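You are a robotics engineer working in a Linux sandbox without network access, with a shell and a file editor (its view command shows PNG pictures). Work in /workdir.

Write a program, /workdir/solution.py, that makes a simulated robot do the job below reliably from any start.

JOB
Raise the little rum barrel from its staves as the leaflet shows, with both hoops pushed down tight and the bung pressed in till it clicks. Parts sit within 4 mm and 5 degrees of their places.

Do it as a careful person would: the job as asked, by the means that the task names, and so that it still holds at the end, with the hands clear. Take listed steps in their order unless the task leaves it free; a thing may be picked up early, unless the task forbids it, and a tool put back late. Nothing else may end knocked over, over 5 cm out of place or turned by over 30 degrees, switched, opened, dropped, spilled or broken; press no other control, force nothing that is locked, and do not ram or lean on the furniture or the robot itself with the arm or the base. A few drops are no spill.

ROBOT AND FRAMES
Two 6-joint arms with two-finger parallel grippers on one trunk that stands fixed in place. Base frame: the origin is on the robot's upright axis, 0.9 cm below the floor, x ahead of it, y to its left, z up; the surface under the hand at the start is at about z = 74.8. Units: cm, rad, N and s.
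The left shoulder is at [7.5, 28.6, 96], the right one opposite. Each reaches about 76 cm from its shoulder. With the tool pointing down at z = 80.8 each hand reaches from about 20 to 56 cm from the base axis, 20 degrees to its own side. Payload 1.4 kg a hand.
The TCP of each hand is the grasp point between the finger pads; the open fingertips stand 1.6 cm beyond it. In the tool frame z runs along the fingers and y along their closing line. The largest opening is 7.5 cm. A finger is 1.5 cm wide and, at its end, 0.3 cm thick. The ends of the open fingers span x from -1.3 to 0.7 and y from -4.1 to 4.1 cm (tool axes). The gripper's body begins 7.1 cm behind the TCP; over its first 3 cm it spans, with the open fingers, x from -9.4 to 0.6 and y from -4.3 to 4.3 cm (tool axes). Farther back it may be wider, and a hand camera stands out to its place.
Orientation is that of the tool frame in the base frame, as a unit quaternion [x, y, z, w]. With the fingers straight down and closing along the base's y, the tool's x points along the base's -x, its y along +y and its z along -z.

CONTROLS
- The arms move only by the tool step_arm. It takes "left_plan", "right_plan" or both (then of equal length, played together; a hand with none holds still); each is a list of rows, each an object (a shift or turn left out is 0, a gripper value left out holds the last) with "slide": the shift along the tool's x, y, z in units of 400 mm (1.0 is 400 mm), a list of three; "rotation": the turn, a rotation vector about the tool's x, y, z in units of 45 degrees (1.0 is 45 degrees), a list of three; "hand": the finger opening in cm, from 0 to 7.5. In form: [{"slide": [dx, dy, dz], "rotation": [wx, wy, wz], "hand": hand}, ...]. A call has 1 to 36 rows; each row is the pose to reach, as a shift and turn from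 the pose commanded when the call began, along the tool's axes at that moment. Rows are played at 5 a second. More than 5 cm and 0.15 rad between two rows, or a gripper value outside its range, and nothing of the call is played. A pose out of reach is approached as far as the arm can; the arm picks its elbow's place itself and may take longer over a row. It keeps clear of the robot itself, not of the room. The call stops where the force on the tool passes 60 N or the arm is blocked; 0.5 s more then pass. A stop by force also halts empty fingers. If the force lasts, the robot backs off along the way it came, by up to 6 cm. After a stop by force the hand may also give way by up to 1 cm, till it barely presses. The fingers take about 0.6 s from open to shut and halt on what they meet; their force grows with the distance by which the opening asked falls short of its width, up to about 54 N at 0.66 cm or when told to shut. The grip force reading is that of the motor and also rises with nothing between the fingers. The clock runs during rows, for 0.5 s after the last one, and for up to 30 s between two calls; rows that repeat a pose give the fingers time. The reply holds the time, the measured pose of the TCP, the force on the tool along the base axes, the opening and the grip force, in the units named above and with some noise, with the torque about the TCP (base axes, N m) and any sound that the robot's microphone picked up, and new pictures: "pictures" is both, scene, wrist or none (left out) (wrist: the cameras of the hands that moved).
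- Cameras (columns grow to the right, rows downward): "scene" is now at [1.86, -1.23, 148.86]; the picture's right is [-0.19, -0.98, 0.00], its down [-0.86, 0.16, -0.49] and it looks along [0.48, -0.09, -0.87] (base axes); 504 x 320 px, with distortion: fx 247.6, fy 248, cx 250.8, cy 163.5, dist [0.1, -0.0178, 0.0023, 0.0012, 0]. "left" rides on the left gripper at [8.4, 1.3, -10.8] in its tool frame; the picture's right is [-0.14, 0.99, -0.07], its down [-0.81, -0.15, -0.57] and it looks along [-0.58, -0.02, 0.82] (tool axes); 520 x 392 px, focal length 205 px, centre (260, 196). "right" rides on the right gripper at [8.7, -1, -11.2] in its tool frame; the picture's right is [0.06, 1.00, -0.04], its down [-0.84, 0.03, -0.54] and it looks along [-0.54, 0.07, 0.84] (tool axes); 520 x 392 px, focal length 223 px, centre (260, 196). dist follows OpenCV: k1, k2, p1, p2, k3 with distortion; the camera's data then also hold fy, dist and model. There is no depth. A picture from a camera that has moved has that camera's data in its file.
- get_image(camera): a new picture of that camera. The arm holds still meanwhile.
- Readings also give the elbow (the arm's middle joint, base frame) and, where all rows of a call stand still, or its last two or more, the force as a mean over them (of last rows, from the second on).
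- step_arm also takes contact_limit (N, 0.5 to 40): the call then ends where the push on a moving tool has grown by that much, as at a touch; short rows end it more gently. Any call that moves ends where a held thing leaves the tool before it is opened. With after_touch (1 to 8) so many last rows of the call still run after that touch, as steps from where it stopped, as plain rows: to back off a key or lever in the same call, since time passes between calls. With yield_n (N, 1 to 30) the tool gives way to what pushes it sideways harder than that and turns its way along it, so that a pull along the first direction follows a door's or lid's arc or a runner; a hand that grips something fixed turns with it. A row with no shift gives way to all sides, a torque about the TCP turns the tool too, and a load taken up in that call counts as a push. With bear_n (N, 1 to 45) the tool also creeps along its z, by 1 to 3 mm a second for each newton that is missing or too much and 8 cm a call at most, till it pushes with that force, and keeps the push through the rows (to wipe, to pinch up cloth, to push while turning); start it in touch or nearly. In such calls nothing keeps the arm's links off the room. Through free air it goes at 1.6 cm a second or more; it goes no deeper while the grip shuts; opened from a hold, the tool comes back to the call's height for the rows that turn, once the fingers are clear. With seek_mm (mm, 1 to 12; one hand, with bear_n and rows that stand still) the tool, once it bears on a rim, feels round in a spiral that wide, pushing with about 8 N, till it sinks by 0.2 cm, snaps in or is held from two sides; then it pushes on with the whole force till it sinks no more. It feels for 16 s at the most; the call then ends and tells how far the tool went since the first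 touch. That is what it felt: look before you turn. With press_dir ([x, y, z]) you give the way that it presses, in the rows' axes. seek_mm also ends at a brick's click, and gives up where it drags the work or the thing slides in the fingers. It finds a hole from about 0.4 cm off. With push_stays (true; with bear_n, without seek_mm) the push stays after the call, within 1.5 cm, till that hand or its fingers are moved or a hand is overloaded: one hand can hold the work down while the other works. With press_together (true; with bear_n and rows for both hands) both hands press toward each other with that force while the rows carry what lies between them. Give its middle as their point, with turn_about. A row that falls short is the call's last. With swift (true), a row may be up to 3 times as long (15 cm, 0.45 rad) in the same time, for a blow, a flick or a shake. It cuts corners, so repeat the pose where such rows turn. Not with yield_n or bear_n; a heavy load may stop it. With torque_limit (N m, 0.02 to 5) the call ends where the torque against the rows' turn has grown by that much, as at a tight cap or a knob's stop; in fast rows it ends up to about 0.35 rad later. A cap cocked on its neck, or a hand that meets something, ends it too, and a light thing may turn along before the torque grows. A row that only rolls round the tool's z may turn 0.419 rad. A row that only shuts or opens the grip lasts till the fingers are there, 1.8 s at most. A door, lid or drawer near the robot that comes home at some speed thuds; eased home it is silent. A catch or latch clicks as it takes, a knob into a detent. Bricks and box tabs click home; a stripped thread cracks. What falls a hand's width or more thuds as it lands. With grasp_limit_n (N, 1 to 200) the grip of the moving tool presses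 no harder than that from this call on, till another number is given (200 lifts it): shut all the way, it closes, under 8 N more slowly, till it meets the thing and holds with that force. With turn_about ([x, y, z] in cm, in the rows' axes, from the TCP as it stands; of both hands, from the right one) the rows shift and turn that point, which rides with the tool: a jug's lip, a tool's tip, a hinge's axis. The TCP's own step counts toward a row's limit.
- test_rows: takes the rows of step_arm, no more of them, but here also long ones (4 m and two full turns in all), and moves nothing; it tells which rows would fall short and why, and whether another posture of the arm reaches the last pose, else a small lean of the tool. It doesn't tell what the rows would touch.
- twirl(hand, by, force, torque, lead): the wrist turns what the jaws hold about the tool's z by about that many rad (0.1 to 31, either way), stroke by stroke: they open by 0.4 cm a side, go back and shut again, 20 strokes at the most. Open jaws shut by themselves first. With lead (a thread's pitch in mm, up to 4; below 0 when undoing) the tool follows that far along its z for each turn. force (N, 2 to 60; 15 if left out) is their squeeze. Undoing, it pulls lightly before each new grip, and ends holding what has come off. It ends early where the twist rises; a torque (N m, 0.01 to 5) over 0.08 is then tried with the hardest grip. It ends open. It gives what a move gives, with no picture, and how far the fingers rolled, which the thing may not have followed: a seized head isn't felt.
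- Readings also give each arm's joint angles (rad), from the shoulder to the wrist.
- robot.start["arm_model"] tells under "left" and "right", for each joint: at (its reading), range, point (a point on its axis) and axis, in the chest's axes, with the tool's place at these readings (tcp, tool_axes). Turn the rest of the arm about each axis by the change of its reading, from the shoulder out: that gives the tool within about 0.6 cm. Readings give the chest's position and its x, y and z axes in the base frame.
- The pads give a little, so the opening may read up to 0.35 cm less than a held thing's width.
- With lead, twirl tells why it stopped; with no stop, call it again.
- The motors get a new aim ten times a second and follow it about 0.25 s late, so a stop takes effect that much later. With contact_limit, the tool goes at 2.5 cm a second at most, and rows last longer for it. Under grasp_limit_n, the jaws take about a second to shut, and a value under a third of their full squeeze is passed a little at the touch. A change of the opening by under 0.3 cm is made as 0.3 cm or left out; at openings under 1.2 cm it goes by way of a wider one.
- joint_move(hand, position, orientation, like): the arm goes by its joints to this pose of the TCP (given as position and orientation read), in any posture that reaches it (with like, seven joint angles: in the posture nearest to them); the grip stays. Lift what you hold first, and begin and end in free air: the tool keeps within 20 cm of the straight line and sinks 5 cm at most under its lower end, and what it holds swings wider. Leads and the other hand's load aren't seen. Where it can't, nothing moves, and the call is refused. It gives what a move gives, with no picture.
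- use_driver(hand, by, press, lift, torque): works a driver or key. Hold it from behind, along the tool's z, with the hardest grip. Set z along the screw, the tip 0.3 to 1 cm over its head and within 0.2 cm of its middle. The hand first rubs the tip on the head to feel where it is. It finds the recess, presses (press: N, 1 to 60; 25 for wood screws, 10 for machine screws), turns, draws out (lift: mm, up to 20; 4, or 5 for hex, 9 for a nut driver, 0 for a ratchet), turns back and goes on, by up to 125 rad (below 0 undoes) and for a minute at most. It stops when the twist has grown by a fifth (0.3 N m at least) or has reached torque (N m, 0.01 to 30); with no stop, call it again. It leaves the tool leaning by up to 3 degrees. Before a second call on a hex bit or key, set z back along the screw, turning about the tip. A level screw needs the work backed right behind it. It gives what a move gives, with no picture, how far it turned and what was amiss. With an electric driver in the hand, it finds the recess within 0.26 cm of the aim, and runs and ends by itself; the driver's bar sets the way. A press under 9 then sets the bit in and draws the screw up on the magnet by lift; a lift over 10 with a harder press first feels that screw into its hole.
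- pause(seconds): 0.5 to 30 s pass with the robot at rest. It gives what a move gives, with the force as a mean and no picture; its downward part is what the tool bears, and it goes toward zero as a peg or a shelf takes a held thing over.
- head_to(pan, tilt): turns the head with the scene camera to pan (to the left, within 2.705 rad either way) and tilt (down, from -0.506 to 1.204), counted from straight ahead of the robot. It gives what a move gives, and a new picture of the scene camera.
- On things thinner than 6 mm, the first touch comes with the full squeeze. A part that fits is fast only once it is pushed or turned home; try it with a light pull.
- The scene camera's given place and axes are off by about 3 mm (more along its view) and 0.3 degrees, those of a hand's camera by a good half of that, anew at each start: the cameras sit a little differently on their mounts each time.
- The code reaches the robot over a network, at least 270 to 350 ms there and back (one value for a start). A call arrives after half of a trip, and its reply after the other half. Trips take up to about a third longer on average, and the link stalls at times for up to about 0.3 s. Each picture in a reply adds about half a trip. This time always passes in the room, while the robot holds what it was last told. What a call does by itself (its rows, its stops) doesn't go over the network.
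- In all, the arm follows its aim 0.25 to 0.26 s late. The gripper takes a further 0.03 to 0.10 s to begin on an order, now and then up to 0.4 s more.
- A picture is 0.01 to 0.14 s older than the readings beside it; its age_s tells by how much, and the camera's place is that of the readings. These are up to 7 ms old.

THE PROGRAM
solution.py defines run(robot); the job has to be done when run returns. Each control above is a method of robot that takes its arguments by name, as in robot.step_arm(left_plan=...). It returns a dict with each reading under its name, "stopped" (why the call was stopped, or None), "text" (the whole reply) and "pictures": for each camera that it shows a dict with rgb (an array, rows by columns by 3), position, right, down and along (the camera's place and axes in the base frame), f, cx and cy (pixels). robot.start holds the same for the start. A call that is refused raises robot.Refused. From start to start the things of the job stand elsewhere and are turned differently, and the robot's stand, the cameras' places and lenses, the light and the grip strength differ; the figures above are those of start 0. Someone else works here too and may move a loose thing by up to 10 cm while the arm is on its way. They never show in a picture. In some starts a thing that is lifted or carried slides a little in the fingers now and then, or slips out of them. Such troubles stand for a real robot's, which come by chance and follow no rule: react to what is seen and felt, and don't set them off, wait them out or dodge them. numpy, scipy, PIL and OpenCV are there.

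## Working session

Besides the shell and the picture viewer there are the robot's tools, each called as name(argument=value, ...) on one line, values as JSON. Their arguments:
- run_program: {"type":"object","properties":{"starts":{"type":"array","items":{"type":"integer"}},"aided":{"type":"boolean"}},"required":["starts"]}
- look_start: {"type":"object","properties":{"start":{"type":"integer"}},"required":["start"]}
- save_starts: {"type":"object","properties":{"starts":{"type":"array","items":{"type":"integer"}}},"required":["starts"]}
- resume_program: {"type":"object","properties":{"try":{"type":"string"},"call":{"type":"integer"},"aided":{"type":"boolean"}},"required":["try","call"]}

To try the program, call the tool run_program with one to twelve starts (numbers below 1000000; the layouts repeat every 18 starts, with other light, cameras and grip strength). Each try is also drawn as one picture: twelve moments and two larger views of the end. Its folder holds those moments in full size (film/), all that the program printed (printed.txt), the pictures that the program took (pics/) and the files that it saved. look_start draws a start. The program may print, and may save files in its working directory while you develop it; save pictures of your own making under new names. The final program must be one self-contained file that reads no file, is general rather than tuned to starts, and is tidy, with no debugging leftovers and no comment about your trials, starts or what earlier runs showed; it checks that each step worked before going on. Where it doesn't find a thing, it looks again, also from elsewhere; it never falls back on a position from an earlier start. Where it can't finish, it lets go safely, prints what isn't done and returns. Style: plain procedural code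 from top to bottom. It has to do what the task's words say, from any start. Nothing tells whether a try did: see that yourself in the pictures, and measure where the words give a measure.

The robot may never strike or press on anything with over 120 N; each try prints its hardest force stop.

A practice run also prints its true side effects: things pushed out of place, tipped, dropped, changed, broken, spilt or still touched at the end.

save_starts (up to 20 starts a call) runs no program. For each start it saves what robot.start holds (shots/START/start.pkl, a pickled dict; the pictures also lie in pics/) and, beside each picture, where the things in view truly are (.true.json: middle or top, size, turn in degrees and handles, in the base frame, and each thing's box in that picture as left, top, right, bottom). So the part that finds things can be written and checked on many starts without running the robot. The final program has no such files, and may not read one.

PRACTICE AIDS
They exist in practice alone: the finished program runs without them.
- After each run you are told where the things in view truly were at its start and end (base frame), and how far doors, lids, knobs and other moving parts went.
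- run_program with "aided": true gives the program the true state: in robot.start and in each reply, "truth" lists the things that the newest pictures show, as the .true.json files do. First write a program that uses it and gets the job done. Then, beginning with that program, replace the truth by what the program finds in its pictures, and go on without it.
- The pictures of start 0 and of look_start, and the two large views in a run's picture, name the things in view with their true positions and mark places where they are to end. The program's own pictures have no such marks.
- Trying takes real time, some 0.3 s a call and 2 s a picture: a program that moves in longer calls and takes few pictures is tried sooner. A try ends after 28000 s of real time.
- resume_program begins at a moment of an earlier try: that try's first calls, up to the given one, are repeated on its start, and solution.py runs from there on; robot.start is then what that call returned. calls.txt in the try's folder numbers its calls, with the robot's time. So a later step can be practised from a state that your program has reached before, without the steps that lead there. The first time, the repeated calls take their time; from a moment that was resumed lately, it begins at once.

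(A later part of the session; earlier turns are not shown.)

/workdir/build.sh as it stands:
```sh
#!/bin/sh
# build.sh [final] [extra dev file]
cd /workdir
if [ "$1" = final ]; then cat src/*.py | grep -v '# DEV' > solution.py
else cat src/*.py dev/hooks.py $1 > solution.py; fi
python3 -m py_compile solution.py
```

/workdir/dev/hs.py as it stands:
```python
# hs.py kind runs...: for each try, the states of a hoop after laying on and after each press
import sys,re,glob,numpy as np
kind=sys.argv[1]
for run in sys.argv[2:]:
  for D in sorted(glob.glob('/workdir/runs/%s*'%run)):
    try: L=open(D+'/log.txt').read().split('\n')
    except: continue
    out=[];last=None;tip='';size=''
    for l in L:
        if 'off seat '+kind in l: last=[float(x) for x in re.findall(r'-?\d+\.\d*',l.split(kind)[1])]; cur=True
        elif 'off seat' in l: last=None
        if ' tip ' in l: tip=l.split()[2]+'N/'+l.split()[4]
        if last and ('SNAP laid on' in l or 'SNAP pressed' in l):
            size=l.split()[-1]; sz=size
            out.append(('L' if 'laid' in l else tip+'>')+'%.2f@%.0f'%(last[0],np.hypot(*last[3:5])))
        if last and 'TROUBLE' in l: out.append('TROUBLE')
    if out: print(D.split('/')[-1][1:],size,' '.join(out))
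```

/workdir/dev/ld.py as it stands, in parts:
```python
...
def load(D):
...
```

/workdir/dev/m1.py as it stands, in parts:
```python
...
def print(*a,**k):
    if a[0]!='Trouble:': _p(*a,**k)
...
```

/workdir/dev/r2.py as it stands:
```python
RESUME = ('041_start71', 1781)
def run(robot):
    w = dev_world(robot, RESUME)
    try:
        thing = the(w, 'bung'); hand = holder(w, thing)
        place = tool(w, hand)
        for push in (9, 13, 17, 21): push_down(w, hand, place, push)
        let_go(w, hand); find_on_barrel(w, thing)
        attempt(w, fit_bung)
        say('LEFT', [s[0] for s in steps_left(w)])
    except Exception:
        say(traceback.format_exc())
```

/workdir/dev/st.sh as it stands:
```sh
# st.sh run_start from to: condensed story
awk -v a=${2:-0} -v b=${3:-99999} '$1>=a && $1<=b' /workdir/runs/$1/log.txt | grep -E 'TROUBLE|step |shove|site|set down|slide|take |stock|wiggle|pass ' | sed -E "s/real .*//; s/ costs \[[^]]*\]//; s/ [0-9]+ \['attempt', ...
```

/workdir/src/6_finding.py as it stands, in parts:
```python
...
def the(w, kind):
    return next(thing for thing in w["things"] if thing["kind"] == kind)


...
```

```bash
cd /workdir && cat dev/t22.py && cat dev/all.sh && cat dev/hooks.py && time python3 dev/t22.py 2>&1 | tail -40
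```

```text
exec(open('/workdir/dev/mock.py').read())
D='/workdir/runs/041_start62'
for k in (1356,1562):
    w=pickle.load(open(D+'/snap%d.pkl'%k,'rb')); w['grips']={}; w['robot']=Mock(w); t0=time.time()
    print(attempt(w,fit_bung),time.time()-t0)
cd /workdir; python3 $1 $2 0 1 2 3 4 5 6 7 8 > /tmp/a.txt 2>&1 & python3 $1 $2 9 10 11 12 13 14 15 16 17 >/tmp/b.txt 2>&1; wait; cat /tmp/a.txt /tmp/b.txt


# ---- development hooks
import pickle, time, sys, traceback, glob
DEV = dict(n=0, t0=time.time(), log=None, truth=[], clock=0)
np.set_printoptions(precision=2, suppress=True, linewidth=200)
def say(*a):
    if DEV['log'] is None: DEV['log'] = open('log.txt', 'w', buffering=1) if DEV.get('live') else sys.stdout
    print(DEV['n'], *[('%.2f' % x if isinstance(x, (float, np.floating)) else np.array(x) if isinstance(x, list) and x and isinstance(x[0], (float, np.floating)) else x) for x in a], file=DEV['log'])
class Counting:
    def __init__(self, robot): self._r = robot
    def __getattr__(self, k):
        v = getattr(self._r, k)
        if k in ('start', 'Refused'): return v
        def call(**kw):
            r = v(**kw)
            DEV['n'] += 1
            DEV['clock'] = r.get('clock', DEV['clock'])
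            if r.get('pictures') and r.get('truth'): DEV['truth'] = r['truth']
            return r
        return call
def dev_reply(w, hand, reply):
    arm = w['arms'][hand]
    extra = [l for l in reply['text'].split('\n') if l.strip() and not l.startswith(('left_', 'right_', 'left joints', 'right joints', 'chest', 'head', 'clock'))]
    extra = [l for l in extra if 'played' not in l or reply['stopped']]
    err = 1000 * (arm['read'] - arm['aim']) if 'aim' in arm else np.zeros(6)
    if DEV.get('live'):
        with open('moves.pkl', 'ab') as f: pickle.dump(dict(n=DEV['n'], hand=hand, cmd=DEV.get('cmd'), aim=arm.get('aim'), read=arm['read'], F=reply[hand + '_wrist_force'], M=reply[hand + '_ft_torque'], held=arm['held'] and arm['held']['kind'], grip=arm.get('grip'), stopped=reply['stopped']), f)
    say('     .', hand[0], tool(w, hand)[:3, 3], 'op', arm['opening'], 'F', np.round(reply[hand + '_wrist_force']).astype(int), 'e', np.round(err).astype(int), *extra)
def dev_overlay(w, view, sc=2):
    things = [t for t in known(w) if t['kind'] != 'leaflet' and in_sight(view, t, 60)]
    im = cv2.resize(view['rgb'][..., ::-1], None, fx=sc, fy=sc, interpolation=cv2.INTER_CUBIC); F = faces_in_view(w, view, things)
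    for t in things:
        m = edge_matches(w, view, F, t, 2)
        if m:
            ok = (m['quality'] * (abs(m['offset']) < 1)).max(1) > .15
            for p, o in zip(m['spots'], ok): cv2.circle(im, tuple(np.round(((p + .5) * sc - .5) * 4).astype(int)), 4, (0, 255, 0) if o else (255, 0, 255), -1, cv2.LINE_8, 2)
    return im
def dev_look(w, views):
    if DEV.get('live'):
        os.makedirs('looks', exist_ok=True)
        pickle.dump(dict(size=w['size'], table=w['table'], inside=w['inside'].astype(np.float16), things=w['things'], arms=w['arms'], truth=DEV['truth'], doubt=w['doubt'].astype(np.float32),
                         views=[{k: v[k] for k in ('hand', 'f', 'centre', 'T', 'read', 'way', 'terms', 'call')} for v in views]), open('looks/%d.pkl' % DEV['n'], 'wb'))
    eye = views[0]['T'][:3, 3]
    near = sorted([t for t in known(w) if t.get('shown', 0) > 20], key=lambda t: norm(t['T'][:3, 3] - eye) - 99 * bool(holder(w, t)) - 10 * (t['kind'] == 'foot'))[:5]
    say('    look', ''.join(v['hand'][0] for v in views), ' '.join('%s%s %d/%d' % ('*' * bool(holder(w, t)), t['kind'][:4], 100 * t['support'], t['shown']) for t in near))
def snap(w, tag):
    say('SNAP', tag, 'real %d s, clock %d, cpu %d, size %.3f' % (time.time() - DEV['t0'], DEV['clock'], time.process_time(), w['size']))
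    if DEV.get('live'): pickle.dump({k: v for k, v in w.items() if k not in ('robot', 'grips')}, open('snap%d.pkl' % DEV['n'], 'wb'))
def dev_world(robot, resume=None):
    DEV['live'] = True
    robot = Counting(robot)
    if resume:
        w = pickle.load(open(glob.glob('/workdir/runs/%s*/snap%d.pkl' % resume)[0], 'rb')); w['robot'] = robot; DEV['n'] = resume[1]
    else: w = new_world(robot)
    w['dbg'] = []; w['grips'] = {}
    w.setdefault('gathered', 0); w.setdefault('clicked', False)
    for a in w['arms'].values(): a.setdefault('trim', np.zeros(3))
    for t in w['things']: t.setdefault('missed', []); t.setdefault('ends', 0); t.setdefault('tap', np.array([5.0 * (t['kind'] == 'tap stave'), 0]))
    if not resume: pickle.dump((robot.start, robot.start.get('truth')), open('start.pkl', 'wb'))
    return w
TOP = GROOVE_HEIGHT + 2 * STAVE_END
def rel(w, kind):
    T = inverse(the(w, 'foot')['T']) @ the(w, kind)['T']
    say('REL', kind, T[:3, 3], 'z/size %.2f' % (T[2, 3] / w['size']), 'tilt', np.degrees(T[:2, 2]), 'sup %.2f' % the(w, kind)['support'])
def leans(w):
    F = the(w, 'foot')['T']
    say('LEANS', np.array([np.degrees(difference(inverse(F @ stave_seat(w, t['seat'])) @ t['T'], pose())[:2]) for t in sorted([t for t in w['things'] if t['kind'] in STAVES and t['seat'] is not None], key=lambda t: t['seat'])]).T.round(1).tolist())
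0 placing [1.22 1.24]
0 take bung [70.35 -5.91 74.67] right costs [ inf 18.5] grip [-0.6  -0.24  2.65] [ 0.54  0.43 -0.72] 3.49
True 8.499939680099487
0 placing [1.23 1.24]
0 TROUBLE no hand could take the bung as it lay 5 ['attempt', 'fit_bung', 'insert_bung', 'bring', 'fetch']
Trouble: no hand could take the bung as it lay
False 8.74176287651062
real	0m17.527s
user	0m16.877s
sys	0m0.632s
```

```bash
cd /workdir && cat dev/mock.py | head -80; python3 - <<'E'
exec(open('/workdir/dev/ld.py').read())
D='/workdir/runs/041_start62'
for k in (1356,1562):
    w=pickle.load(open(D+'/snap%d.pkl'%k,'rb'))
    t=the(w,'bung'); print(t['T'],len(t['missed']))
E
```

```text
exec(open('/workdir/dev/ld.py').read())
# kinematic stand-in: the arms go exactly where they are aimed, looks confirm everything
class Mock:
    class Refused(Exception): pass
    def __init__(s,w): s.w=w; s.rows=0; s.calls=0; s.width=0
    def reply(s,h,q,op=None):
        r=dict(stopped=None,text='',pictures={}); s.calls+=1
        for k,a in s.w['arms'].items():
            T=tool_pose(k,q if k==h else a['read']); r[k+'_position']=T[:3,3]; r[k+'_orientation']=Rotation.from_matrix(T[:3,:3]).as_quat()
            r[k+'_opening']=op if k==h and op is not None else a['opening']; r[k+'_wrist_force']=[0,0,0]
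        return r
    def step_arm(s,left_plan=None,right_plan=None,**k):
        h='left' if left_plan else 'right'; rows=left_plan or right_plan; s.rows+=len(rows); op=rows[0].get('hand')
        return s.reply(h,s.w['arms'][h].get('aim',s.w['arms'][h]['read']),s.width if op==0 else op)
    def joint_move(s,hand,position,orientation): return s.reply(hand,joints_for(hand,pose(Rotation.from_quat(orientation).as_matrix(),position)))
def look(w,*hands,**k):
    w['robot'].pics=getattr(w['robot'],'pics',0)+len(hands)
    for t in w['things']: t['shown'],t['support']=100,.9
    return []
_close=close_on
def close_on(w,hand,thing,grips,number):
    w['robot'].width=grips['width'][number]; _close(w,hand,thing,grips,number); w['robot'].width=0
def lose(thing): pass
def look_around(w): pass
def dev_reply(*a): pass
_say=say
def say(*a):
    if not a[0].startswith((' ','SNAP','seated')) and VERB: _say(*a)
VERB=True
def mock_world(s):
    w,V,th=pickle.load(open(f'/tmp/det{s}.pkl','rb')); w['robot']=Mock(w); w['grips']={}; w['gathered']=0; w['clicked']=False
    for t in w['things']: t['sought']=2; t['missed']=[]
    for h,a in w['arms'].items(): a.update(push=np.zeros(3),trim=np.zeros(3),read=PARKED.copy(),command=tool_pose(h,PARKED),adrift=False)
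    return w,th
def inspect(w,thing,*eyes): return look(w,*eyes)
sys.excepthook=lambda t,v,tb: print(t.__name__,v,[(f.name,f.lineno) for f in traceback.extract_tb(tb,99)][-4:])

def find_rivets(w): the(w,'foot')['seat']='foot'
def find_on_barrel(w,thing): thing['T']=the(w,'foot')['T']@seat_of(w,thing['kind'])
def bear(w,hand,push,*poses): glide(w,hand,*poses); return 'snap'
def study_staves(*a): return False
def push_down(w,hand,T,f): w['clicked']=True
[[ 0.99  0.15 -0.   70.35]
 [-0.15  0.99  0.01 -5.91]
 [ 0.   -0.01  1.   74.67]
 [ 0.    0.    0.    1.  ]] 0
[[ 0.44  0.03  0.9  70.53]
 [-0.25  0.97  0.09 -5.5 ]
 [-0.86 -0.26  0.44 75.22]
 [ 0.    0.    0.    1.  ]] 0
```

```bash
cd /workdir && sh dev/st.sh 041_start62 1340 1600 200 | head -80
```

```text
1356 SNAP step bung 
1360 take bung [70.35 -5.91 74.67] right grip [-0.69 -0.17 2.79] [ 0.62 0.36 -0.7 ] 3.54
1363 TROUBLE the bung is not where it was thought to be ['fit_bung insert_bung bring fetch pick_up take approach confirm']
1363 SNAP step bung 
1425 stock foot:85 stav:91 stav:96 head:74 o61 o56 o66 o71 o51 o52 tap :59 o78 bung:95 wide:90 smal:90 bung:94
1425 take bung [70.29 -5.86 74.72] right grip [-0.65 -0.33 2.76] [ 0.61 0.52 -0.59] 3.54
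1437 TROUBLE the right hand missed its grip on the bung ['fit_bung insert_bung bring fetch pick_up take close_on']
1437 SNAP step bung 
1479 stock foot:87 stav:88 stav:97 head:80 o70 o64 o60 o71 o59 o61 tap :70 o77 bung:95 wide:91 smal:93 bung:90
1479 TROUBLE no hand could take the bung as it lay ['fit_bung insert_bung bring fetch']
1479 SNAP step bung 
1479 TROUBLE no hand could take the bung as it lay ['fit_bung insert_bung bring fetch']
1479 SNAP step bung 
1519 stock foot:88 stav:85 stav:95 head:80 o69 o59 o65 o69 o57 o43 tap :60 o75 bung:95 wide:91 smal:91 bung:90
1519 TROUBLE no hand could take the bung as it lay ['fit_bung insert_bung bring fetch']
1519 SNAP step bung 
1519 TROUBLE no hand could take the bung as it lay ['fit_bung insert_bung bring fetch']
1519 SNAP step bung 
1562 stock foot:87 stav:88 stav:93 head:79 o69 o61 o63 o72 o54 o54 tap :64 o76 bung:95 wide:85 smal:89 bung:91
1562 TROUBLE no hand could take the bung as it lay ['fit_bung insert_bung bring fetch']
1562 SNAP step bung 
1562 TROUBLE no hand could take the bung as it lay ['fit_bung insert_bung bring fetch']
```

```bash
cd /workdir && cat dev/m1.py && ls /tmp/det*.pkl | wc -l && ./build.sh dev/r2.py && (nohup sh dev/all.sh dev/m1.py q > /tmp/mockall.txt 2>&1 &) ; sleep 1
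```

```text
exec(open('/workdir/dev/mock.py').read())
VERB=sys.argv[1]=='v'; _s2=say; OUT=[]
def say(*a):
    if a[0] in('shove','set down'): OUT.append(a[0][:3]+':'+a[1][:4]+('%d,%d'%tuple(a[2][:2])))
    if a[0]=='pass': OUT.append('p')
    if a[0]=='TROUBLE': OUT.append('[%s %s]'%(a[1],'/'.join(a[3][2:])))
    if a[0]=='SNAP' and a[1].startswith('step'): OUT.append('|'+(a[1][-1] if 'stave' in a[1] else a[1][5:9]))
    _s2(*a)
_p=print
def print(*a,**k):
    if a[0]!='Trouble:': _p(*a,**k)
for s in map(int,sys.argv[2:]):
    w,th=mock_world(s); t=time.time(); OUT.clear()
    MOST_TROUBLES=3; build(w); OUT.append([x[0] for x in steps_left(w)][:1])
    print(s,'%.0fs'%(time.time()-t),w['robot'].calls,*OUT,flush=True)
26
```

resume_program(try="041_start71", call=1781, aided=true)

```text
start 71: the program ran to its end; ended at 3225 s after 43 calls; force stops 0; side effects: none; picture: runs/043_start71/film.png
truly, at the start (base frame, cm): barrel foot middle [52.3, -7.1, 76.5], turned 5.0 degrees; tap stave middle [33.6, 23.3, 76.8], turned 60.0 degrees; oak stave middle [63.5, 10.7, 75.0], turned -159.0 degrees; oak stave middle [51.8, 23.1, 75.0], turned 96.0 degrees; oak stave middle [52.4, 14.2, 83.1], turned -82.0 degrees; oak stave middle [27.5, -17.9, 75.0], turned -171.0 degrees; oak stave middle [43.7, -21.4, 83.1], turned -94.0 degrees; oak stave middle [32.2, -42.4, 75.0], turned 40.0 degrees; oak stave middle [56.9, -20.1, 78.4], turned -92.0 degrees; wide hoop middle [52.5, 35.1, 74.6], turned -71.0 degrees; small hoop middle [57.7, -35.9, 74.5], turned 15.0 degrees; barrel head middle [33.8, -10.0, 75.0], turned 171.0 degrees; barrel bung middle [33.9, -27.3, 75.1], turned -112.0 degrees; stave block middle [44.3, 13.1, 75.4], turned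 -82.0 degrees; bung block middle [36.6, -34.4, 74.9], turned -102.0 degrees; stave block middle [47.4, -21.7, 75.4], turned -94.0 degrees
truly, at the end (base frame, cm): barrel foot middle [39.7, -3.5, 76.5], turned -46.0 degrees; tap stave middle [34.2, -8.8, 84.8], turned -46.0 degrees; oak stave middle [33.9, -3.3, 84.8], turned -92.0 degrees; oak stave middle [35.7, 0.8, 84.8], turned -136.0 degrees; oak stave middle [43.8, -7.6, 84.8], turned 44.0 degrees; oak stave middle [39.8, 2.4, 84.8], turned 179.0 degrees; oak stave middle [39.7, -9.3, 84.8], turned -1.0 degrees; oak stave middle [43.9, 0.6, 84.8], turned 134.0 degrees; oak stave middle [45.6, -3.5, 84.8], turned 89.0 degrees; wide hoop middle [39.8, -3.4, 88.8], turned -143.0 degrees; small hoop middle [39.7, -3.4, 92.4], turned -4.0 degrees; barrel head middle [39.8, -3.4, 92.9], turned -46.0 degrees; barrel bung middle [39.8, -3.4, 94.2], turned 1.0 degrees; stave block middle [44.2, 13.1, 75.4], turned -82.0 degrees; stave block middle [47.2, -21.7, 75.4], turned -94.0 degrees; leaflet middle [80.5, -2.9, 86.3], turned -88.0 degrees
```

```bash
cd /workdir; cat runs/043_start71/log.txt | cut -c1-200; cat /tmp/mockall.txt | cut -c1-600
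```

```text
1782      . r [38.98 -4.4  96.9 ] op 2.62 F [2 1 8] e [ 0 -1  6 -3 -3 -1]
1783      . r [38.98 -4.43 96.65] op 2.62 F [-1  0 11] e [ 2  3  4  1 -2  1]
1784      . r [38.89 -4.52 96.12] op 2.62 F [ 1  0 15] e [ 1  3 14 -5 -1  3]
1785      . r [38.73 -4.51 95.76] op 2.62 F [-2 -1 21] e [ 2 -1 10  4 -3  3]
1787      . r [39.09 -4.3  96.33] op 3.32 F [0 0 1] e [ 0 -7  1 -4  1  0]
1788      . r [37.69 -5.57 99.15] op 3.32 F [-1  0 -3] e [-1  1  4 -1  2  2]
1788   off seat bung 0.45 [-0.02  0.18] [ 0.29 -0.32] 0.59
1790   inspect 27 0.65 0.68 [-0.02 -0.    0.   -0.04 -0.02  0.04]
1790     look lr oak  63/90 oak  67/80 bung 67/61 smal 89/277 head 68/80
1790   off seat bung 0.53 [0.02 0.12] [-0.42 -0.64] 0.67
1790 press bung right [ 1.   -0.03 -0.  ] [ 0.24  0.13 -0.96] 0.00
1791      . l [ 32.72  42.84 106.29] op 0.00 F [3 1 0] e [1 1 1 2 1 3]
1793      . r [ 39.89  -4.17 100.96] op 0.00 F [-6 -4 -3] e [-1 -1  5 -5  1 -9]
1795      . l [49.24  6.13 98.38] op 0.00 F [-7  0  0] e [-1  0  4  0  3 -3]
1798     look lr bung 70/64 head 69/91 smal 85/306 oak  69/52 oak  71/67
1799      . r [39.82 -4.16 99.55] op 0.00 F [4 3 2] e [ 2  6  2  0 -1  3]
1801     look lr bung 67/60 head 69/88 smal 88/305 oak  74/51 oak  73/62
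1801   steer right miss 0.39 [ 0.09 -0.14  0.36] [0.34 0.5  0.27] [-0.    0.02  0.09]
1802      . r [39.74 -4.17 99.87] op 0.00 F [-1 -1 -2] e [-1  6 -7 11 -1  2]
1804     look lr bung 66/60 head 69/86 smal 87/306 oak  77/52 oak  73/63
1804   steer right miss 0.11 [ 0.04 -0.1  -0.02] [0.29 0.5  0.08] [-0.    0.02  0.09]
1805      . r [39.83 -4.08 98.83] op 0.00 F [6 3 3] e [ 0  2 -2  0  2  1]
1807     look lr bung 66/54 head 69/86 smal 87/298 oak  76/51 oak  70/65
1807   steer right miss 0.10 [-0.01  0.03  0.1 ] [ 0.02  0.12 -0.06] [-0.    0.02  0.09]
1808      . r [39.79 -4.05 98.13] op 0.00 F [5 4 6] e [ -2   2 -16  13  -3  -2]
1809      . r [39.76 -4.08 98.11] op 0.00 F [1 0 2] e [-1  1  0 -1 -2 -1]
1809   tip 2 0.60 0.75
1810      . r [39.76 -4.11 98.05] op 0.00 F [1 0 4] e [ 1 -1  4 -4  0 -1]
1810   tip 4 0.60 0.75
1811      . r [39.76 -4.11 98.03] op 0.00 F [0 0 6] e [0 1 0 1 1 1]
1811   tip 6 0.61 0.78
1812      . r [39.76 -4.11 97.97] op 0.00 F [ 2  2 10] e [-1  1  1  0  0 -1]
1812   tip 9 0.61 0.82
1813      . r [39.72 -4.13 97.84] op 0.00 F [ 1  0 13] e [ 1  0  5 -2 -1  0]
1813   tip 14 0.56 0.84
1814      . r [39.59 -4.21 97.61] op 0.00 F [ 0  0 20] e [-2 -2 11 -1 -2 -3]
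1814   tip 20 0.47 0.79
1815      . r [39.3  -4.37 97.08] op 0.00 F [-2 -2 23] e [ 2 11  4 21 -1  2]
1815   tip 26 0.40 0.42
1816      . r [39.21 -4.42 96.73] op 0.00 F [ 1  1 30] e [ 0 -1 12 15 -3  0]
1816   tip 32 0.43 0.26
1817      . r [39.19 -4.41 96.58] op 0.00 F [ 0  1 40] e [ 2  1  2 25 -4  0]
1817   tip 38 0.42 0.28
1818      . r [39.18 -4.4  96.55] op 0.00 F [ 0  1 40] e [ 2 -4  5 22 -5  2]
1818   creep [-0.5  -0.45 -0.74]
1819      . r [39.11 -4.41 96.4 ] op 0.00 F [-1  0 45] e [ -1 -55  90 -60 -11   0]
1819   tip 44 0.37 0.30
1819   creep [-0.52 -0.46 -0.72]
1820      . r [39.2  -4.4  95.87] op 0.00 F [-4 -1 52] e [  -9 -112  203 -180  -28    3] heard: snap
1820   tip 50 0.30 -0.01
1822      . r [ 39.58  -4.18 101.28] op 0.00 F [-3 -2 -2] e [-4  4  0  1 -1 -1]
1822   off seat bung 0.50 [-0.04  0.18] [ 0.3 -0.7] 0.67
1824   inspect 27 0.71 0.74 [ 0.01 -0.03 -0.02  0.15  0.11 -0.48]
1824     look lr bung 75/64 head 74/83 smal 83/321 oak  75/56 oak  75/66
1824   off seat bung -0.01 [-0.13  0.2 ] [ 1.59 -0.97] 0.76
1824 LEFT []
0 61s 570 |foot p p set:oak 34,-43 p set:tap 33,11 set:head48,40 |1 p |2 p |3 p |4 p p |5 p |6 p p |7 p p |8 p |wide |head |smal |bung []
1 62s 487 |foot set:oak 55,-47 p set:oak 46,43 |1 p |2 p |3 p |4 p |5 p |6 p |7 p p |8 p |wide |head |smal |bung []
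2 56s 514 |foot p set:tap 55,-30 set:head42,43 |1 p |2 p |3 p |4 p |5 p |6 p p |7 p p |8 p |wide |head |smal |bung []
3 58s 488 |foot set:oak 34,-42 |1 |2 |3 p |4 p p |5 p p |6 p p |7 p p |8 p |wide |head |smal |bung []
4 58s 512 |foot p set:oak 40,-32 |1 p |2 p |3 p |4 p |5 p p |6 p p |7 p p |8 p p |wide |head |smal |bung []
5 61s 542 |foot set:oak 38,-45 set:oak 51,-22 |1 p p p p p |2 p |3 p p |4 p p |5 p |6 p |7 p |8 p |wide |head |smal |bung []
6 72s 525 |foot set:tap 41,44 set:head47,-46 p set:oak 27,20 |1 p |2 p p |3 p |4 p |5 p |6 p |7 p |8 p p |wide |head |smal |bung []
7 65s 522 |foot set:head41,-47 set:oak 40,38 |1 p |2 p |3 p p |4 p |5 p p |6 p p |7 sho:oak 67,6 [no hand could take the oak stave as it lay bring/fetch] |7 p |8 p |wide |head |smal |bung []
8 62s 527 |foot set:oak 48,-34 set:head32,47 |1 p |2 p |3 p |4 p |5 p |6 p |7 p p |8 p p p p |wide |head |smal |bung []
9 51s 536 |foot set:head26,47 |1 p p |2 p |3 p p |4 p p |5 p p |6 p p |7 p |8 p p |wide |head |smal |bung []
10 66s 556 |foot p p set:oak 46,33 p set:oak 34,34 |1 p |2 p |3 p |4 p |5 p p |6 p |7 p p |8 p p |wide |head |smal |bung []
11 57s 452 |foot set:head33,40 p set:oak 46,46 |1 |2 |3 p |4 p |5 p |6 p |7 p |8 |wide |head |smal |bung []
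12 56s 487 |foot set:head46,44 p set:oak 44,34 |1 p |2 p |3 p |4 p |5 p |6 p |7 p |8 p |wide |head |smal |bung []
13 64s 557 |foot set:head32,0 |1 p |2 p |3 p p |4 p |5 p |6 p p p p |7 p p |8 p p p |wide |head |smal |bung []
14 77s 554 |foot sho:head32,0 set:head40,-47 set:oak 37,42 set:oak 33,21 |1 p p |2 p |3 p p p |4 p p p |5 p |6 p |7 |8 p p |wide |head |smal |bung []
15 58s 491 |foot |1 p |2 p |3 p |4 p |5 p p p |6 p p |7 p p |8 p p |wide |head |smal |bung []
16 69s 466 |foot |1 p |2 p p |3 |4 |5 p |6 p p |7 p p |8 p p |wide |head |smal |bung []
17 67s 495 |foot set:oak 45,-43 set:head36,41 |1 p |2 p p |3 |4 p |5 p |6 p p |7 p |8 p |wide |head |smal |bung []
```

```bash
cd /workdir && python3 dev/hs.py "small hoop" 041 | cut -c1-260; cat src/2_shapes.py | sed -n 1,110p
```

```text
41_start55 1.053 L1.23@0 25N/-0.68>0.34@7 25N/-0.36>-0.03@1 25N/-0.20>-0.09@1
41_start57 0.994 L1.00@0 25N/-0.10>0.27@4 25N/-0.63>-0.11@1 25N/-0.22>-0.19@1
41_start58 0.940 L1.22@0 25N/0.02>0.64@9 25N/1.44>0.67@8 25N/1.52>0.67@8 TROUBLE L1.14@1 25N/1.07>0.80@2 25N/0.67>0.70@4 25N/1.04>0.60@3 25N/1.01>0.65@3 38N/0.81>0.65@3 38N/0.60>0.67@5 38N/-0.19>0.47@6 38N/0.66>0.21@6 38N/2.47>0.33@5 38N/2.48>0.26@6 TROUBLE TR
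41_start59 1.047 L1.26@0 25N/-0.26>0.42@6 25N/-0.31>0.21@5 25N/-0.53>-0.02@3
41_start62 0.967 L1.06@0 25N/0.14>0.31@5 25N/-0.22>-0.13@3 25N/0.00>-0.12@1
41_start63 0.986 L1.10@1 25N/0.03>0.43@5 25N/-0.11>-0.02@1 25N/-0.47>-0.07@1
41_start69 0.992 L1.28@1 25N/-0.09>0.03@1 25N/-0.03>-0.00@0 25N/-0.17>-0.14@1
41_start70 0.993 TROUBLE L1.22@1 25N/-0.07>0.01@1 25N/-0.04>-0.22@4 25N/-0.29>-0.07@0
41_start71 1.087 L1.25@0 25N/-0.25>0.31@5 25N/-0.27>-0.11@1 25N/-0.30>-0.12@1


# ---------------------------------------------------------------- shapes of the parts and of the robot

TABLE, OAK, CHAR, STEEL, WALNUT, PINE, FELT, PAPER, BRASS, ROBOT = range(10)


def loft(rings, paint):
    """Quads that join each ring of points to the next, and the paint of each quad."""
    low, high = np.asarray(rings[:-1], float), np.asarray(rings[1:], float)
    quads = np.stack([low, np.roll(low, -1, 1), np.roll(high, -1, 1), high], 2)
    paint = np.asarray(paint)
    return quads.reshape(-1, 4, 3), np.broadcast_to(paint[:, None] if paint.ndim == 1 else paint, quads.shape[:2]).ravel()


def capped(rings):
    rings = np.asarray(rings, float)
    return np.concatenate([0 * rings[:1] + rings[0].mean(0), rings, 0 * rings[:1] + rings[-1].mean(0)])


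def lathe(profile, paint, sides=32):
    """A turned body from its (radius, height) outline; with eight sides the radius is that of the flats."""
    angle = (np.arange(sides) + 0.5) * 2 * np.pi / sides
    grow = 1 / np.cos(np.pi / sides) ** (1 if sides == 8 else 0.75)
    return loft([np.c_[grow * r * np.cos(angle), grow * r * np.sin(angle), z + 0 * angle] for r, z in profile], paint)


def rectangle(x0, x1, y0, y1, z):
    return [(x1, y0, z), (x1, y1, z), (x0, y1, z), (x0, y0, z)]


def block(width, length, height, paint=PINE):
    rings = [rectangle(-width / 2, width / 2, -length / 2, length / 2, z) for z in (-height / 2, height / 2)]
    return loft(capped(rings), paint)


def patch(width, length, z, paint):
    """A slot in a block's top, or the felt under it."""
    rings = [rectangle(-width * share, width * share, -length * share, length * share, z) for share in (0.51, 0.5, 0)]
    return loft(rings[1:], paint) if z > 0 else loft(rings[::-1], [paint, PINE])


def placed(T, part):
    return apply(T, part[0]), part[1]


def spread_over(lengths, step):
    """Even steps along each of these lengths: the length's number and the share of it, for every step."""
    counts = np.maximum(np.round(lengths / step), 1).astype(int)
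    which = np.repeat(np.arange(len(counts)), counts)
    return which, (np.arange(len(which)) - (np.cumsum(counts) - counts)[which] + 0.5) / counts[which]


def solid(parts):
    """A body's faces, with points along its edges and on its skin."""
    quads, paint = (np.concatenate(column) for column in zip(*parts))
    normal = np.cross(quads[:, 2] - quads[:, 0], quads[:, 3] - quads[:, 1])
    real = norm(normal) > 1e-7
    quads, paint, normal = quads[real], paint[real], unit(normal[real])
    start, end = quads.reshape(-1, 3), np.roll(quads, -1, 1).reshape(-1, 3)
    real = np.flatnonzero(norm(end - start) > 0.15)
    twins = real[np.array(sorted(cKDTree((start + end)[real]).query_pairs(1e-6)))]
    start, run = start[twins[:, 0]], (end - start)[twins[:, 0]]
    edge, share = spread_over(norm(run), 0.7)
    faces = twins[edge].T // 4
    strip, up = spread_over(norm(quads[:, 2:].mean(1) - quads[:, :2].mean(1)), 0.45)
    left, right = (quads[strip, a] + up[:, None] * (quads[strip, b] - quads[strip, a]) for a, b in ((0, 3), (1, 2)))
    spot, across = spread_over(norm(right - left), 0.45)
    return {"quads": quads, "paint": paint, "normal": normal, "radius": norm(quads).max(),
            "edge": start[edge] + share[:, None] * run[edge], "edge way": unit(run[edge]), "edge faces": faces,
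            "crease": (dot(*normal[faces]) < 0.8) | np.not_equal(*paint[faces]),
            "skin": left[spot] + across[:, None] * (right - left)[spot], "skin face": strip[spot]}


# A stave's sections: height from its middle, and how far its flat inside and round outside are from the barrel's axis.
STAVE_SECTIONS = np.array([[-7.86, 4.31, 5.5], [-6.67, 4.31, 5.77], [-5.2, 4.75, 6.05], [-3.5, 5.07, 6.31],
                           [-1.8, 5.23, 6.49], [0, 5.27, 6.58], [1.4, 5.21, 6.58], [2.76, 5.08, 6.5], [2.76, 5.08, 6.37],
                           [4.6, 4.73, 6.16], [6.28, 4.21, 5.86], [6.28, 4.55, 5.86], [7.86, 4.55, 5.48]])
STAVE_RADIUS, STAVE_END, STAVE_LEDGE, STAVE_STEP = 6.0, 7.86, 6.28, 2.76
TAP_POINTS = np.array([[1.2, 0, -3.2], [2.05, 0, -3.3], [2.05, 0, -2.5], [2.05, 0, -1.6], [3.0, 0, -3.25], [3.6, 0, -3.9]])
GROOVE_HEIGHT, BAND_HEIGHT = 2.15, 4.92
BLOCK_SLOTS = (-8.25, -2.75, 2.75, 8.25)
HOOPS = {"wide hoop": (6.55, 6.27, 1.76), "small hoop": (6.07, 5.69, 1.48)}   # lower radius, upper radius, height


def stave():
    """Its middle is at the origin; x points out of the barrel and z up it."""
    angle = np.linspace(-EIGHTH / 2, EIGHTH / 2, 5)
    rings = [np.c_[np.r_[outside * np.cos(angle), inside, inside] - STAVE_RADIUS,
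                   np.r_[outside * np.sin(angle), inside * np.tan(angle[[-1, 0]])], [z] * 7]
             for z, inside, outside in STAVE_SECTIONS]
    paint = np.full((len(rings) + 1, 7), OAK)
    paint[2:-3, 5] = CHAR
    return loft(capped(rings), paint)


def hoop(lower, upper, height):
    return lathe([(lower, 0), (upper, height), (upper - 0.17, height), (lower - 0.17, 0), (lower, 0)], STEEL)


SHAPES = {
    "oak stave": solid([stave()]),
    "tap stave": solid([stave(), placed(shift(1.7, 0, -3.2), block(2.8, 0.8, 0.8, BRASS)),
                        placed(shift(2.05, 0, -2.5), block(1.1, 1.3, 2.7, BRASS)),
                        placed(shift(3.45, 0, -3.7), block(1.2, 0.8, 1.7, BRASS))]),
    "foot": solid([lathe([(0, 0), (8.2, 0), (8.2, 1.77), (7.82, GROOVE_HEIGHT), (5.72, GROOVE_HEIGHT), (6.29, BAND_HEIGHT),
                          (6.1, BAND_HEIGHT), (5.55, GROOVE_HEIGHT), (4.2, GROOVE_HEIGHT)],
                         [WALNUT] * 4 + [STEEL] * 3 + [WALNUT]),
                   lathe([(4.23, GROOVE_HEIGHT), (4.23, 3.33), (0, 3.33)], OAK, 8)]),
    "wide hoop": solid([hoop(*HOOPS["wide hoop"])]),
```

```bash
cd /workdir && awk '$1>=1426 && $1<=1500' runs/041_start58/log.txt | cut -c1-170
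```

```text
1426     look lr *smal 81/314 head 84/50 oak  73/94 foot 85/89 tap  69/92
1426   study
1426 SNAP over real 3195 s, clock 2475, cpu 150, size 0.941
1427      . r [47.27  7.6  93.79] op 0.18 F [2 2 1] e [ 1 -1  2  6  0  0]
1429     look lr *smal 86/314 head 84/67 oak  66/69 foot 83/91 tap  70/79
1429   steer right miss 0.31 [-0.17  0.07 -0.21] [0.01 0.5  0.03] [0.01 0.01 0.01]
1430      . r [47.26  7.73 93.71] op 0.18 F [-3 -4 -2] e [-4  0  3  1 -4 -2]
1432     look lr *smal 88/313 head 87/62 oak  61/67 foot 82/91 tap  71/78
1432   steer right miss 0.24 [-0.08  0.11 -0.17] [0.06 0.22 0.16] [0.03 0.   0.02]
1433      . r [47.27  7.67 93.14] op 0.18 F [1 1 1] e [-2 -6  6  1 -3 -1]
1435     look lr *smal 86/313 head 77/88 oak  53/57 foot 83/91 tap  74/63
1435   steer right miss 0.20 [-0.09  0.12  0.11] [ 0.02 -0.05  0.15] [0.04 0.01 0.02]
1436      . r [47.26  7.65 92.77] op 0.18 F [ 1  0 -1] e [ 2  1  4  5 -1 -2]
1438     look lr *smal 84/313 head 81/98 oak  55/60 foot 86/98 tap  73/61
1438   steer right miss 0.45 [-0.15  0.13 -0.34] [ 0.23  0.72 -0.06] [0.09 0.03 0.11]
1439      . r [47.23  7.65 92.84] op 0.18 F [-3 -2 -3] e [ 2  2  3 10  1  1]
1441     look lr *smal 85/313 head 83/97 oak  49/59 foot 83/99 tap  73/61
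1441   steer right miss 0.40 [-0.16  0.11 -0.3 ] [ 0.2   0.73 -0.09] [0.15 0.05 0.17]
1442      . r [47.4   7.76 92.64] op 0.18 F [-2 -2  0] e [ 0 -2 10 -5 -3 -4]
1444     look lr *smal 87/307 head 75/98 oak  55/59 foot 83/97 tap  75/62
1444   steer right miss 0.07 [-0.01 -0.01  0.05] [-0.03  0.11  0.32] [0.15 0.05 0.17]
1445      . r [47.45  7.72 92.62] op 0.18 F [-3 -5 -1] e [ 1 -4  1  5  1  1]
1447     look lr *smal 87/305 head 78/98 oak  48/58 foot 81/97 tap  74/63
1447   steer right miss 0.34 [-0.   -0.07  0.33] [ 0.14  0.03 -0.03] [0.13 0.05 0.07]
1448      . r [47.41  7.73 92.64] op 0.93 F [-2 -1 -1] e [ 1 -5  2  5 -1  0]
1449      . r [45.49  6.26 94.95] op 0.93 F [4 3 1] e [  0   2   5 -10   1  -2]
1449   off seat small hoop 1.22 [-0.04  0.05] [-0.11  0.08] 0.87
1451   inspect 1 0.86 0.86 [-0.   -0.   -0.02 -0.08  0.04  0.01]
1451     look lr smal 86/357 head 85/107 oak  60/70 foot 81/99 tap  69/66
1451 SNAP laid on real 3240 s, clock 2496, cpu 152, size 0.941
1451   off seat small hoop 1.22 [-0.01 -0.01] [ 0.01 -0.07] 0.86
1451   off seat small hoop 1.22 [-0.01 -0.01] [ 0.01 -0.07] 0.86
1451 press small hoop left [-0.59 -0.8  -0.  ] [ 0.12 -0.09 -0.99] 0.00
1452      . r [ 35.41 -41.38 105.88] op 0.93 F [4 0 3] e [ 80  38  -6 -60  -1 -22]
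1453      . r [ 32.73 -42.72 106.41] op 0.93 F [ 0  1 -2] e [ 3 -2  1  1 -2  1]
1455      . l [40.45  7.27 96.56] op 0.00 F [-3  4 -2] e [ 1  5 -2  4  1  2]
1457      . r [39.5  -2.62 91.28] op 0.93 F [-2  0  2] e [-3  1  5 -3  0 -2]
1460     look lr smal 88/316 head 90/114 wide 82/96 foot 88/158 oak  75/43
1461      . l [40.49  7.25 95.48] op 0.00 F [ 3 -3  1] e [-2  2 -2  2 -1 -2]
1463     look lr smal 89/302 head 92/104 wide 82/94 foot 87/158 oak  80/44
1463   steer left miss 0.12 [-0.09 -0.03  0.07] [ 0.08 -0.19  0.15] [0. 0. 0.]
1464      . l [40.47  7.24 94.46] op 0.00 F [0 0 2] e [ 1 -2  0  2 -2 -2]
1466     look lr smal 89/289 head 91/94 wide 81/94 foot 88/158 oak  78/41
1466   steer left miss 0.03 [ 0.01 -0.02 -0.02] [-0.08 -0.15  0.  ] [0. 0. 0.]
1467      . l [40.68  7.28 93.5 ] op 0.00 F [2 0 3] e [ 3 -3  1 -5  4 -1]
1468      . l [40.49  7.26 93.47] op 0.00 F [0 2 1] e [ 1  1 -1  3 -1  0]
1468   tip 2 5.15 1.07
1469      . l [40.5   7.27 93.23] op 0.00 F [ 3 -2  4] e [-2  0 10 -9 -2 -2]
1469   tip 4 5.14 0.89
1470      . l [40.46  7.28 93.09] op 0.00 F [-1  1  3] e [ 1  1  3 -1 -3  4]
1470   tip 6 5.16 0.81
1471      . l [40.48  7.24 92.8 ] op 0.00 F [ 2 -1  8] e [ 0  1 10 -9 -4 -3]
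1471   tip 9 5.17 0.61
1472      . l [40.34  7.19 92.28] op 0.00 F [ 0  0 11] e [  2  10   2   1 -12   1]
1472   tip 13 5.32 0.21
1473      . l [40.24  7.28 92.13] op 0.00 F [ 1 -2 17] e [ -1  -5  11  -2 -13   1]
1473   tip 19 5.31 0.24
1474      . l [40.12  7.35 91.73] op 0.00 F [ 0 -1 26] e [  2  11  -6  23 -13   0]
1474   tip 25 5.33 0.02
1476      . l [40.5   7.32 96.26] op 0.00 F [-1  0 -2] e [ 1 -2  6 -3  1  0]
1476   off seat small hoop 1.24 [ 0.02 -0.09] [ 0.06 -0.06] 0.90
1478   inspect 2 0.84 0.84 [ 0.12 -0.09  0.   -0.03 -0.21 -0.65]
1478     look lr smal 85/312 head 91/120 wide 86/92 foot 88/159 oak  61/30
1478   off seat small hoop 0.64 [0.28 0.14] [7.48 4.23] 0.85
1478 SNAP pressed real 3312 s, clock 2546, cpu 154, size 0.941
1478   off seat small hoop 0.64 [0.28 0.14] [7.48 4.23] 0.85
1478   off seat small hoop 0.64 [0.28 0.14] [7.48 4.23] 0.85
1478 press small hoop left [0.39 0.92 0.  ] [ 0.14 -0.06 -0.99] 0.00
1479      . r [ 32.75 -42.82 106.31] op 0.93 F [ 0  1 -3] e [ 1 -1  4 -2 -3 -2]
1481      . l [41.71 14.18 96.16] op 0.00 F [1 0 1] e [  90   -3   14    0    4 -602]
1482      . l [45.17 15.76 96.69] op 0.00 F [-4  1 -1] e [-3  3 -2  6 -3 -2]
1484      . r [49.66  0.6  99.36] op 0.93 F [ 1 -1  2] e [-73 -54 -39 196  96 122]
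1485      . r [45.46  3.91 99.07] op 0.93 F [-1 -1  3] e [ 0  1  6 -5 -1  6]
1488     look lr smal 80/309 head 90/129 wide 86/111 foot 71/27 tap  78/36
1489      . l [45.19 15.7  95.67] op 0.00 F [3 0 1] e [ 0  1 -5  7  2  0]
1491     look lr smal 76/302 head 90/128 wide 85/108 foot 65/28 tap  76/36
1491   steer left miss 0.12 [-0.1   0.05 -0.03] [-0.3  -0.08 -0.17] [0. 0. 0.]
1492      . l [45.12 15.51 94.4 ] op 0.00 F [3 0 1] e [ 3  0  3 -1  1  1]
1494     look lr smal 77/294 head 88/129 wide 86/108 foot 65/28 tap  72/37
1494   steer left miss 0.18 [0.11 0.07 0.13] [-0.17 -0.05  0.13] [0. 0. 0.]
1495      . l [45.11 15.55 94.39] op 0.00 F [ 2 -1  0] e [ 0  1  2  0  2 -1]
1497     look lr smal 78/294 head 88/129 wide 86/107 foot 69/28 tap  73/37
1497   steer left miss 0.18 [0.11 0.08 0.13] [-0.19 -0.04  0.17] [0. 0. 0.]
1498      . l [45.15 15.57 94.42] op 0.00 F [-1  0 -1] e [ 0  1  1 -1  0 -1]
1500     look lr smal 79/297 head 89/128 wide 87/108 foot 67/27 tap  73/36
1500   steer left miss 0.10 [0.07 0.01 0.07] [-0.07 -0.06 -0.  ] [0. 0. 0.]
```

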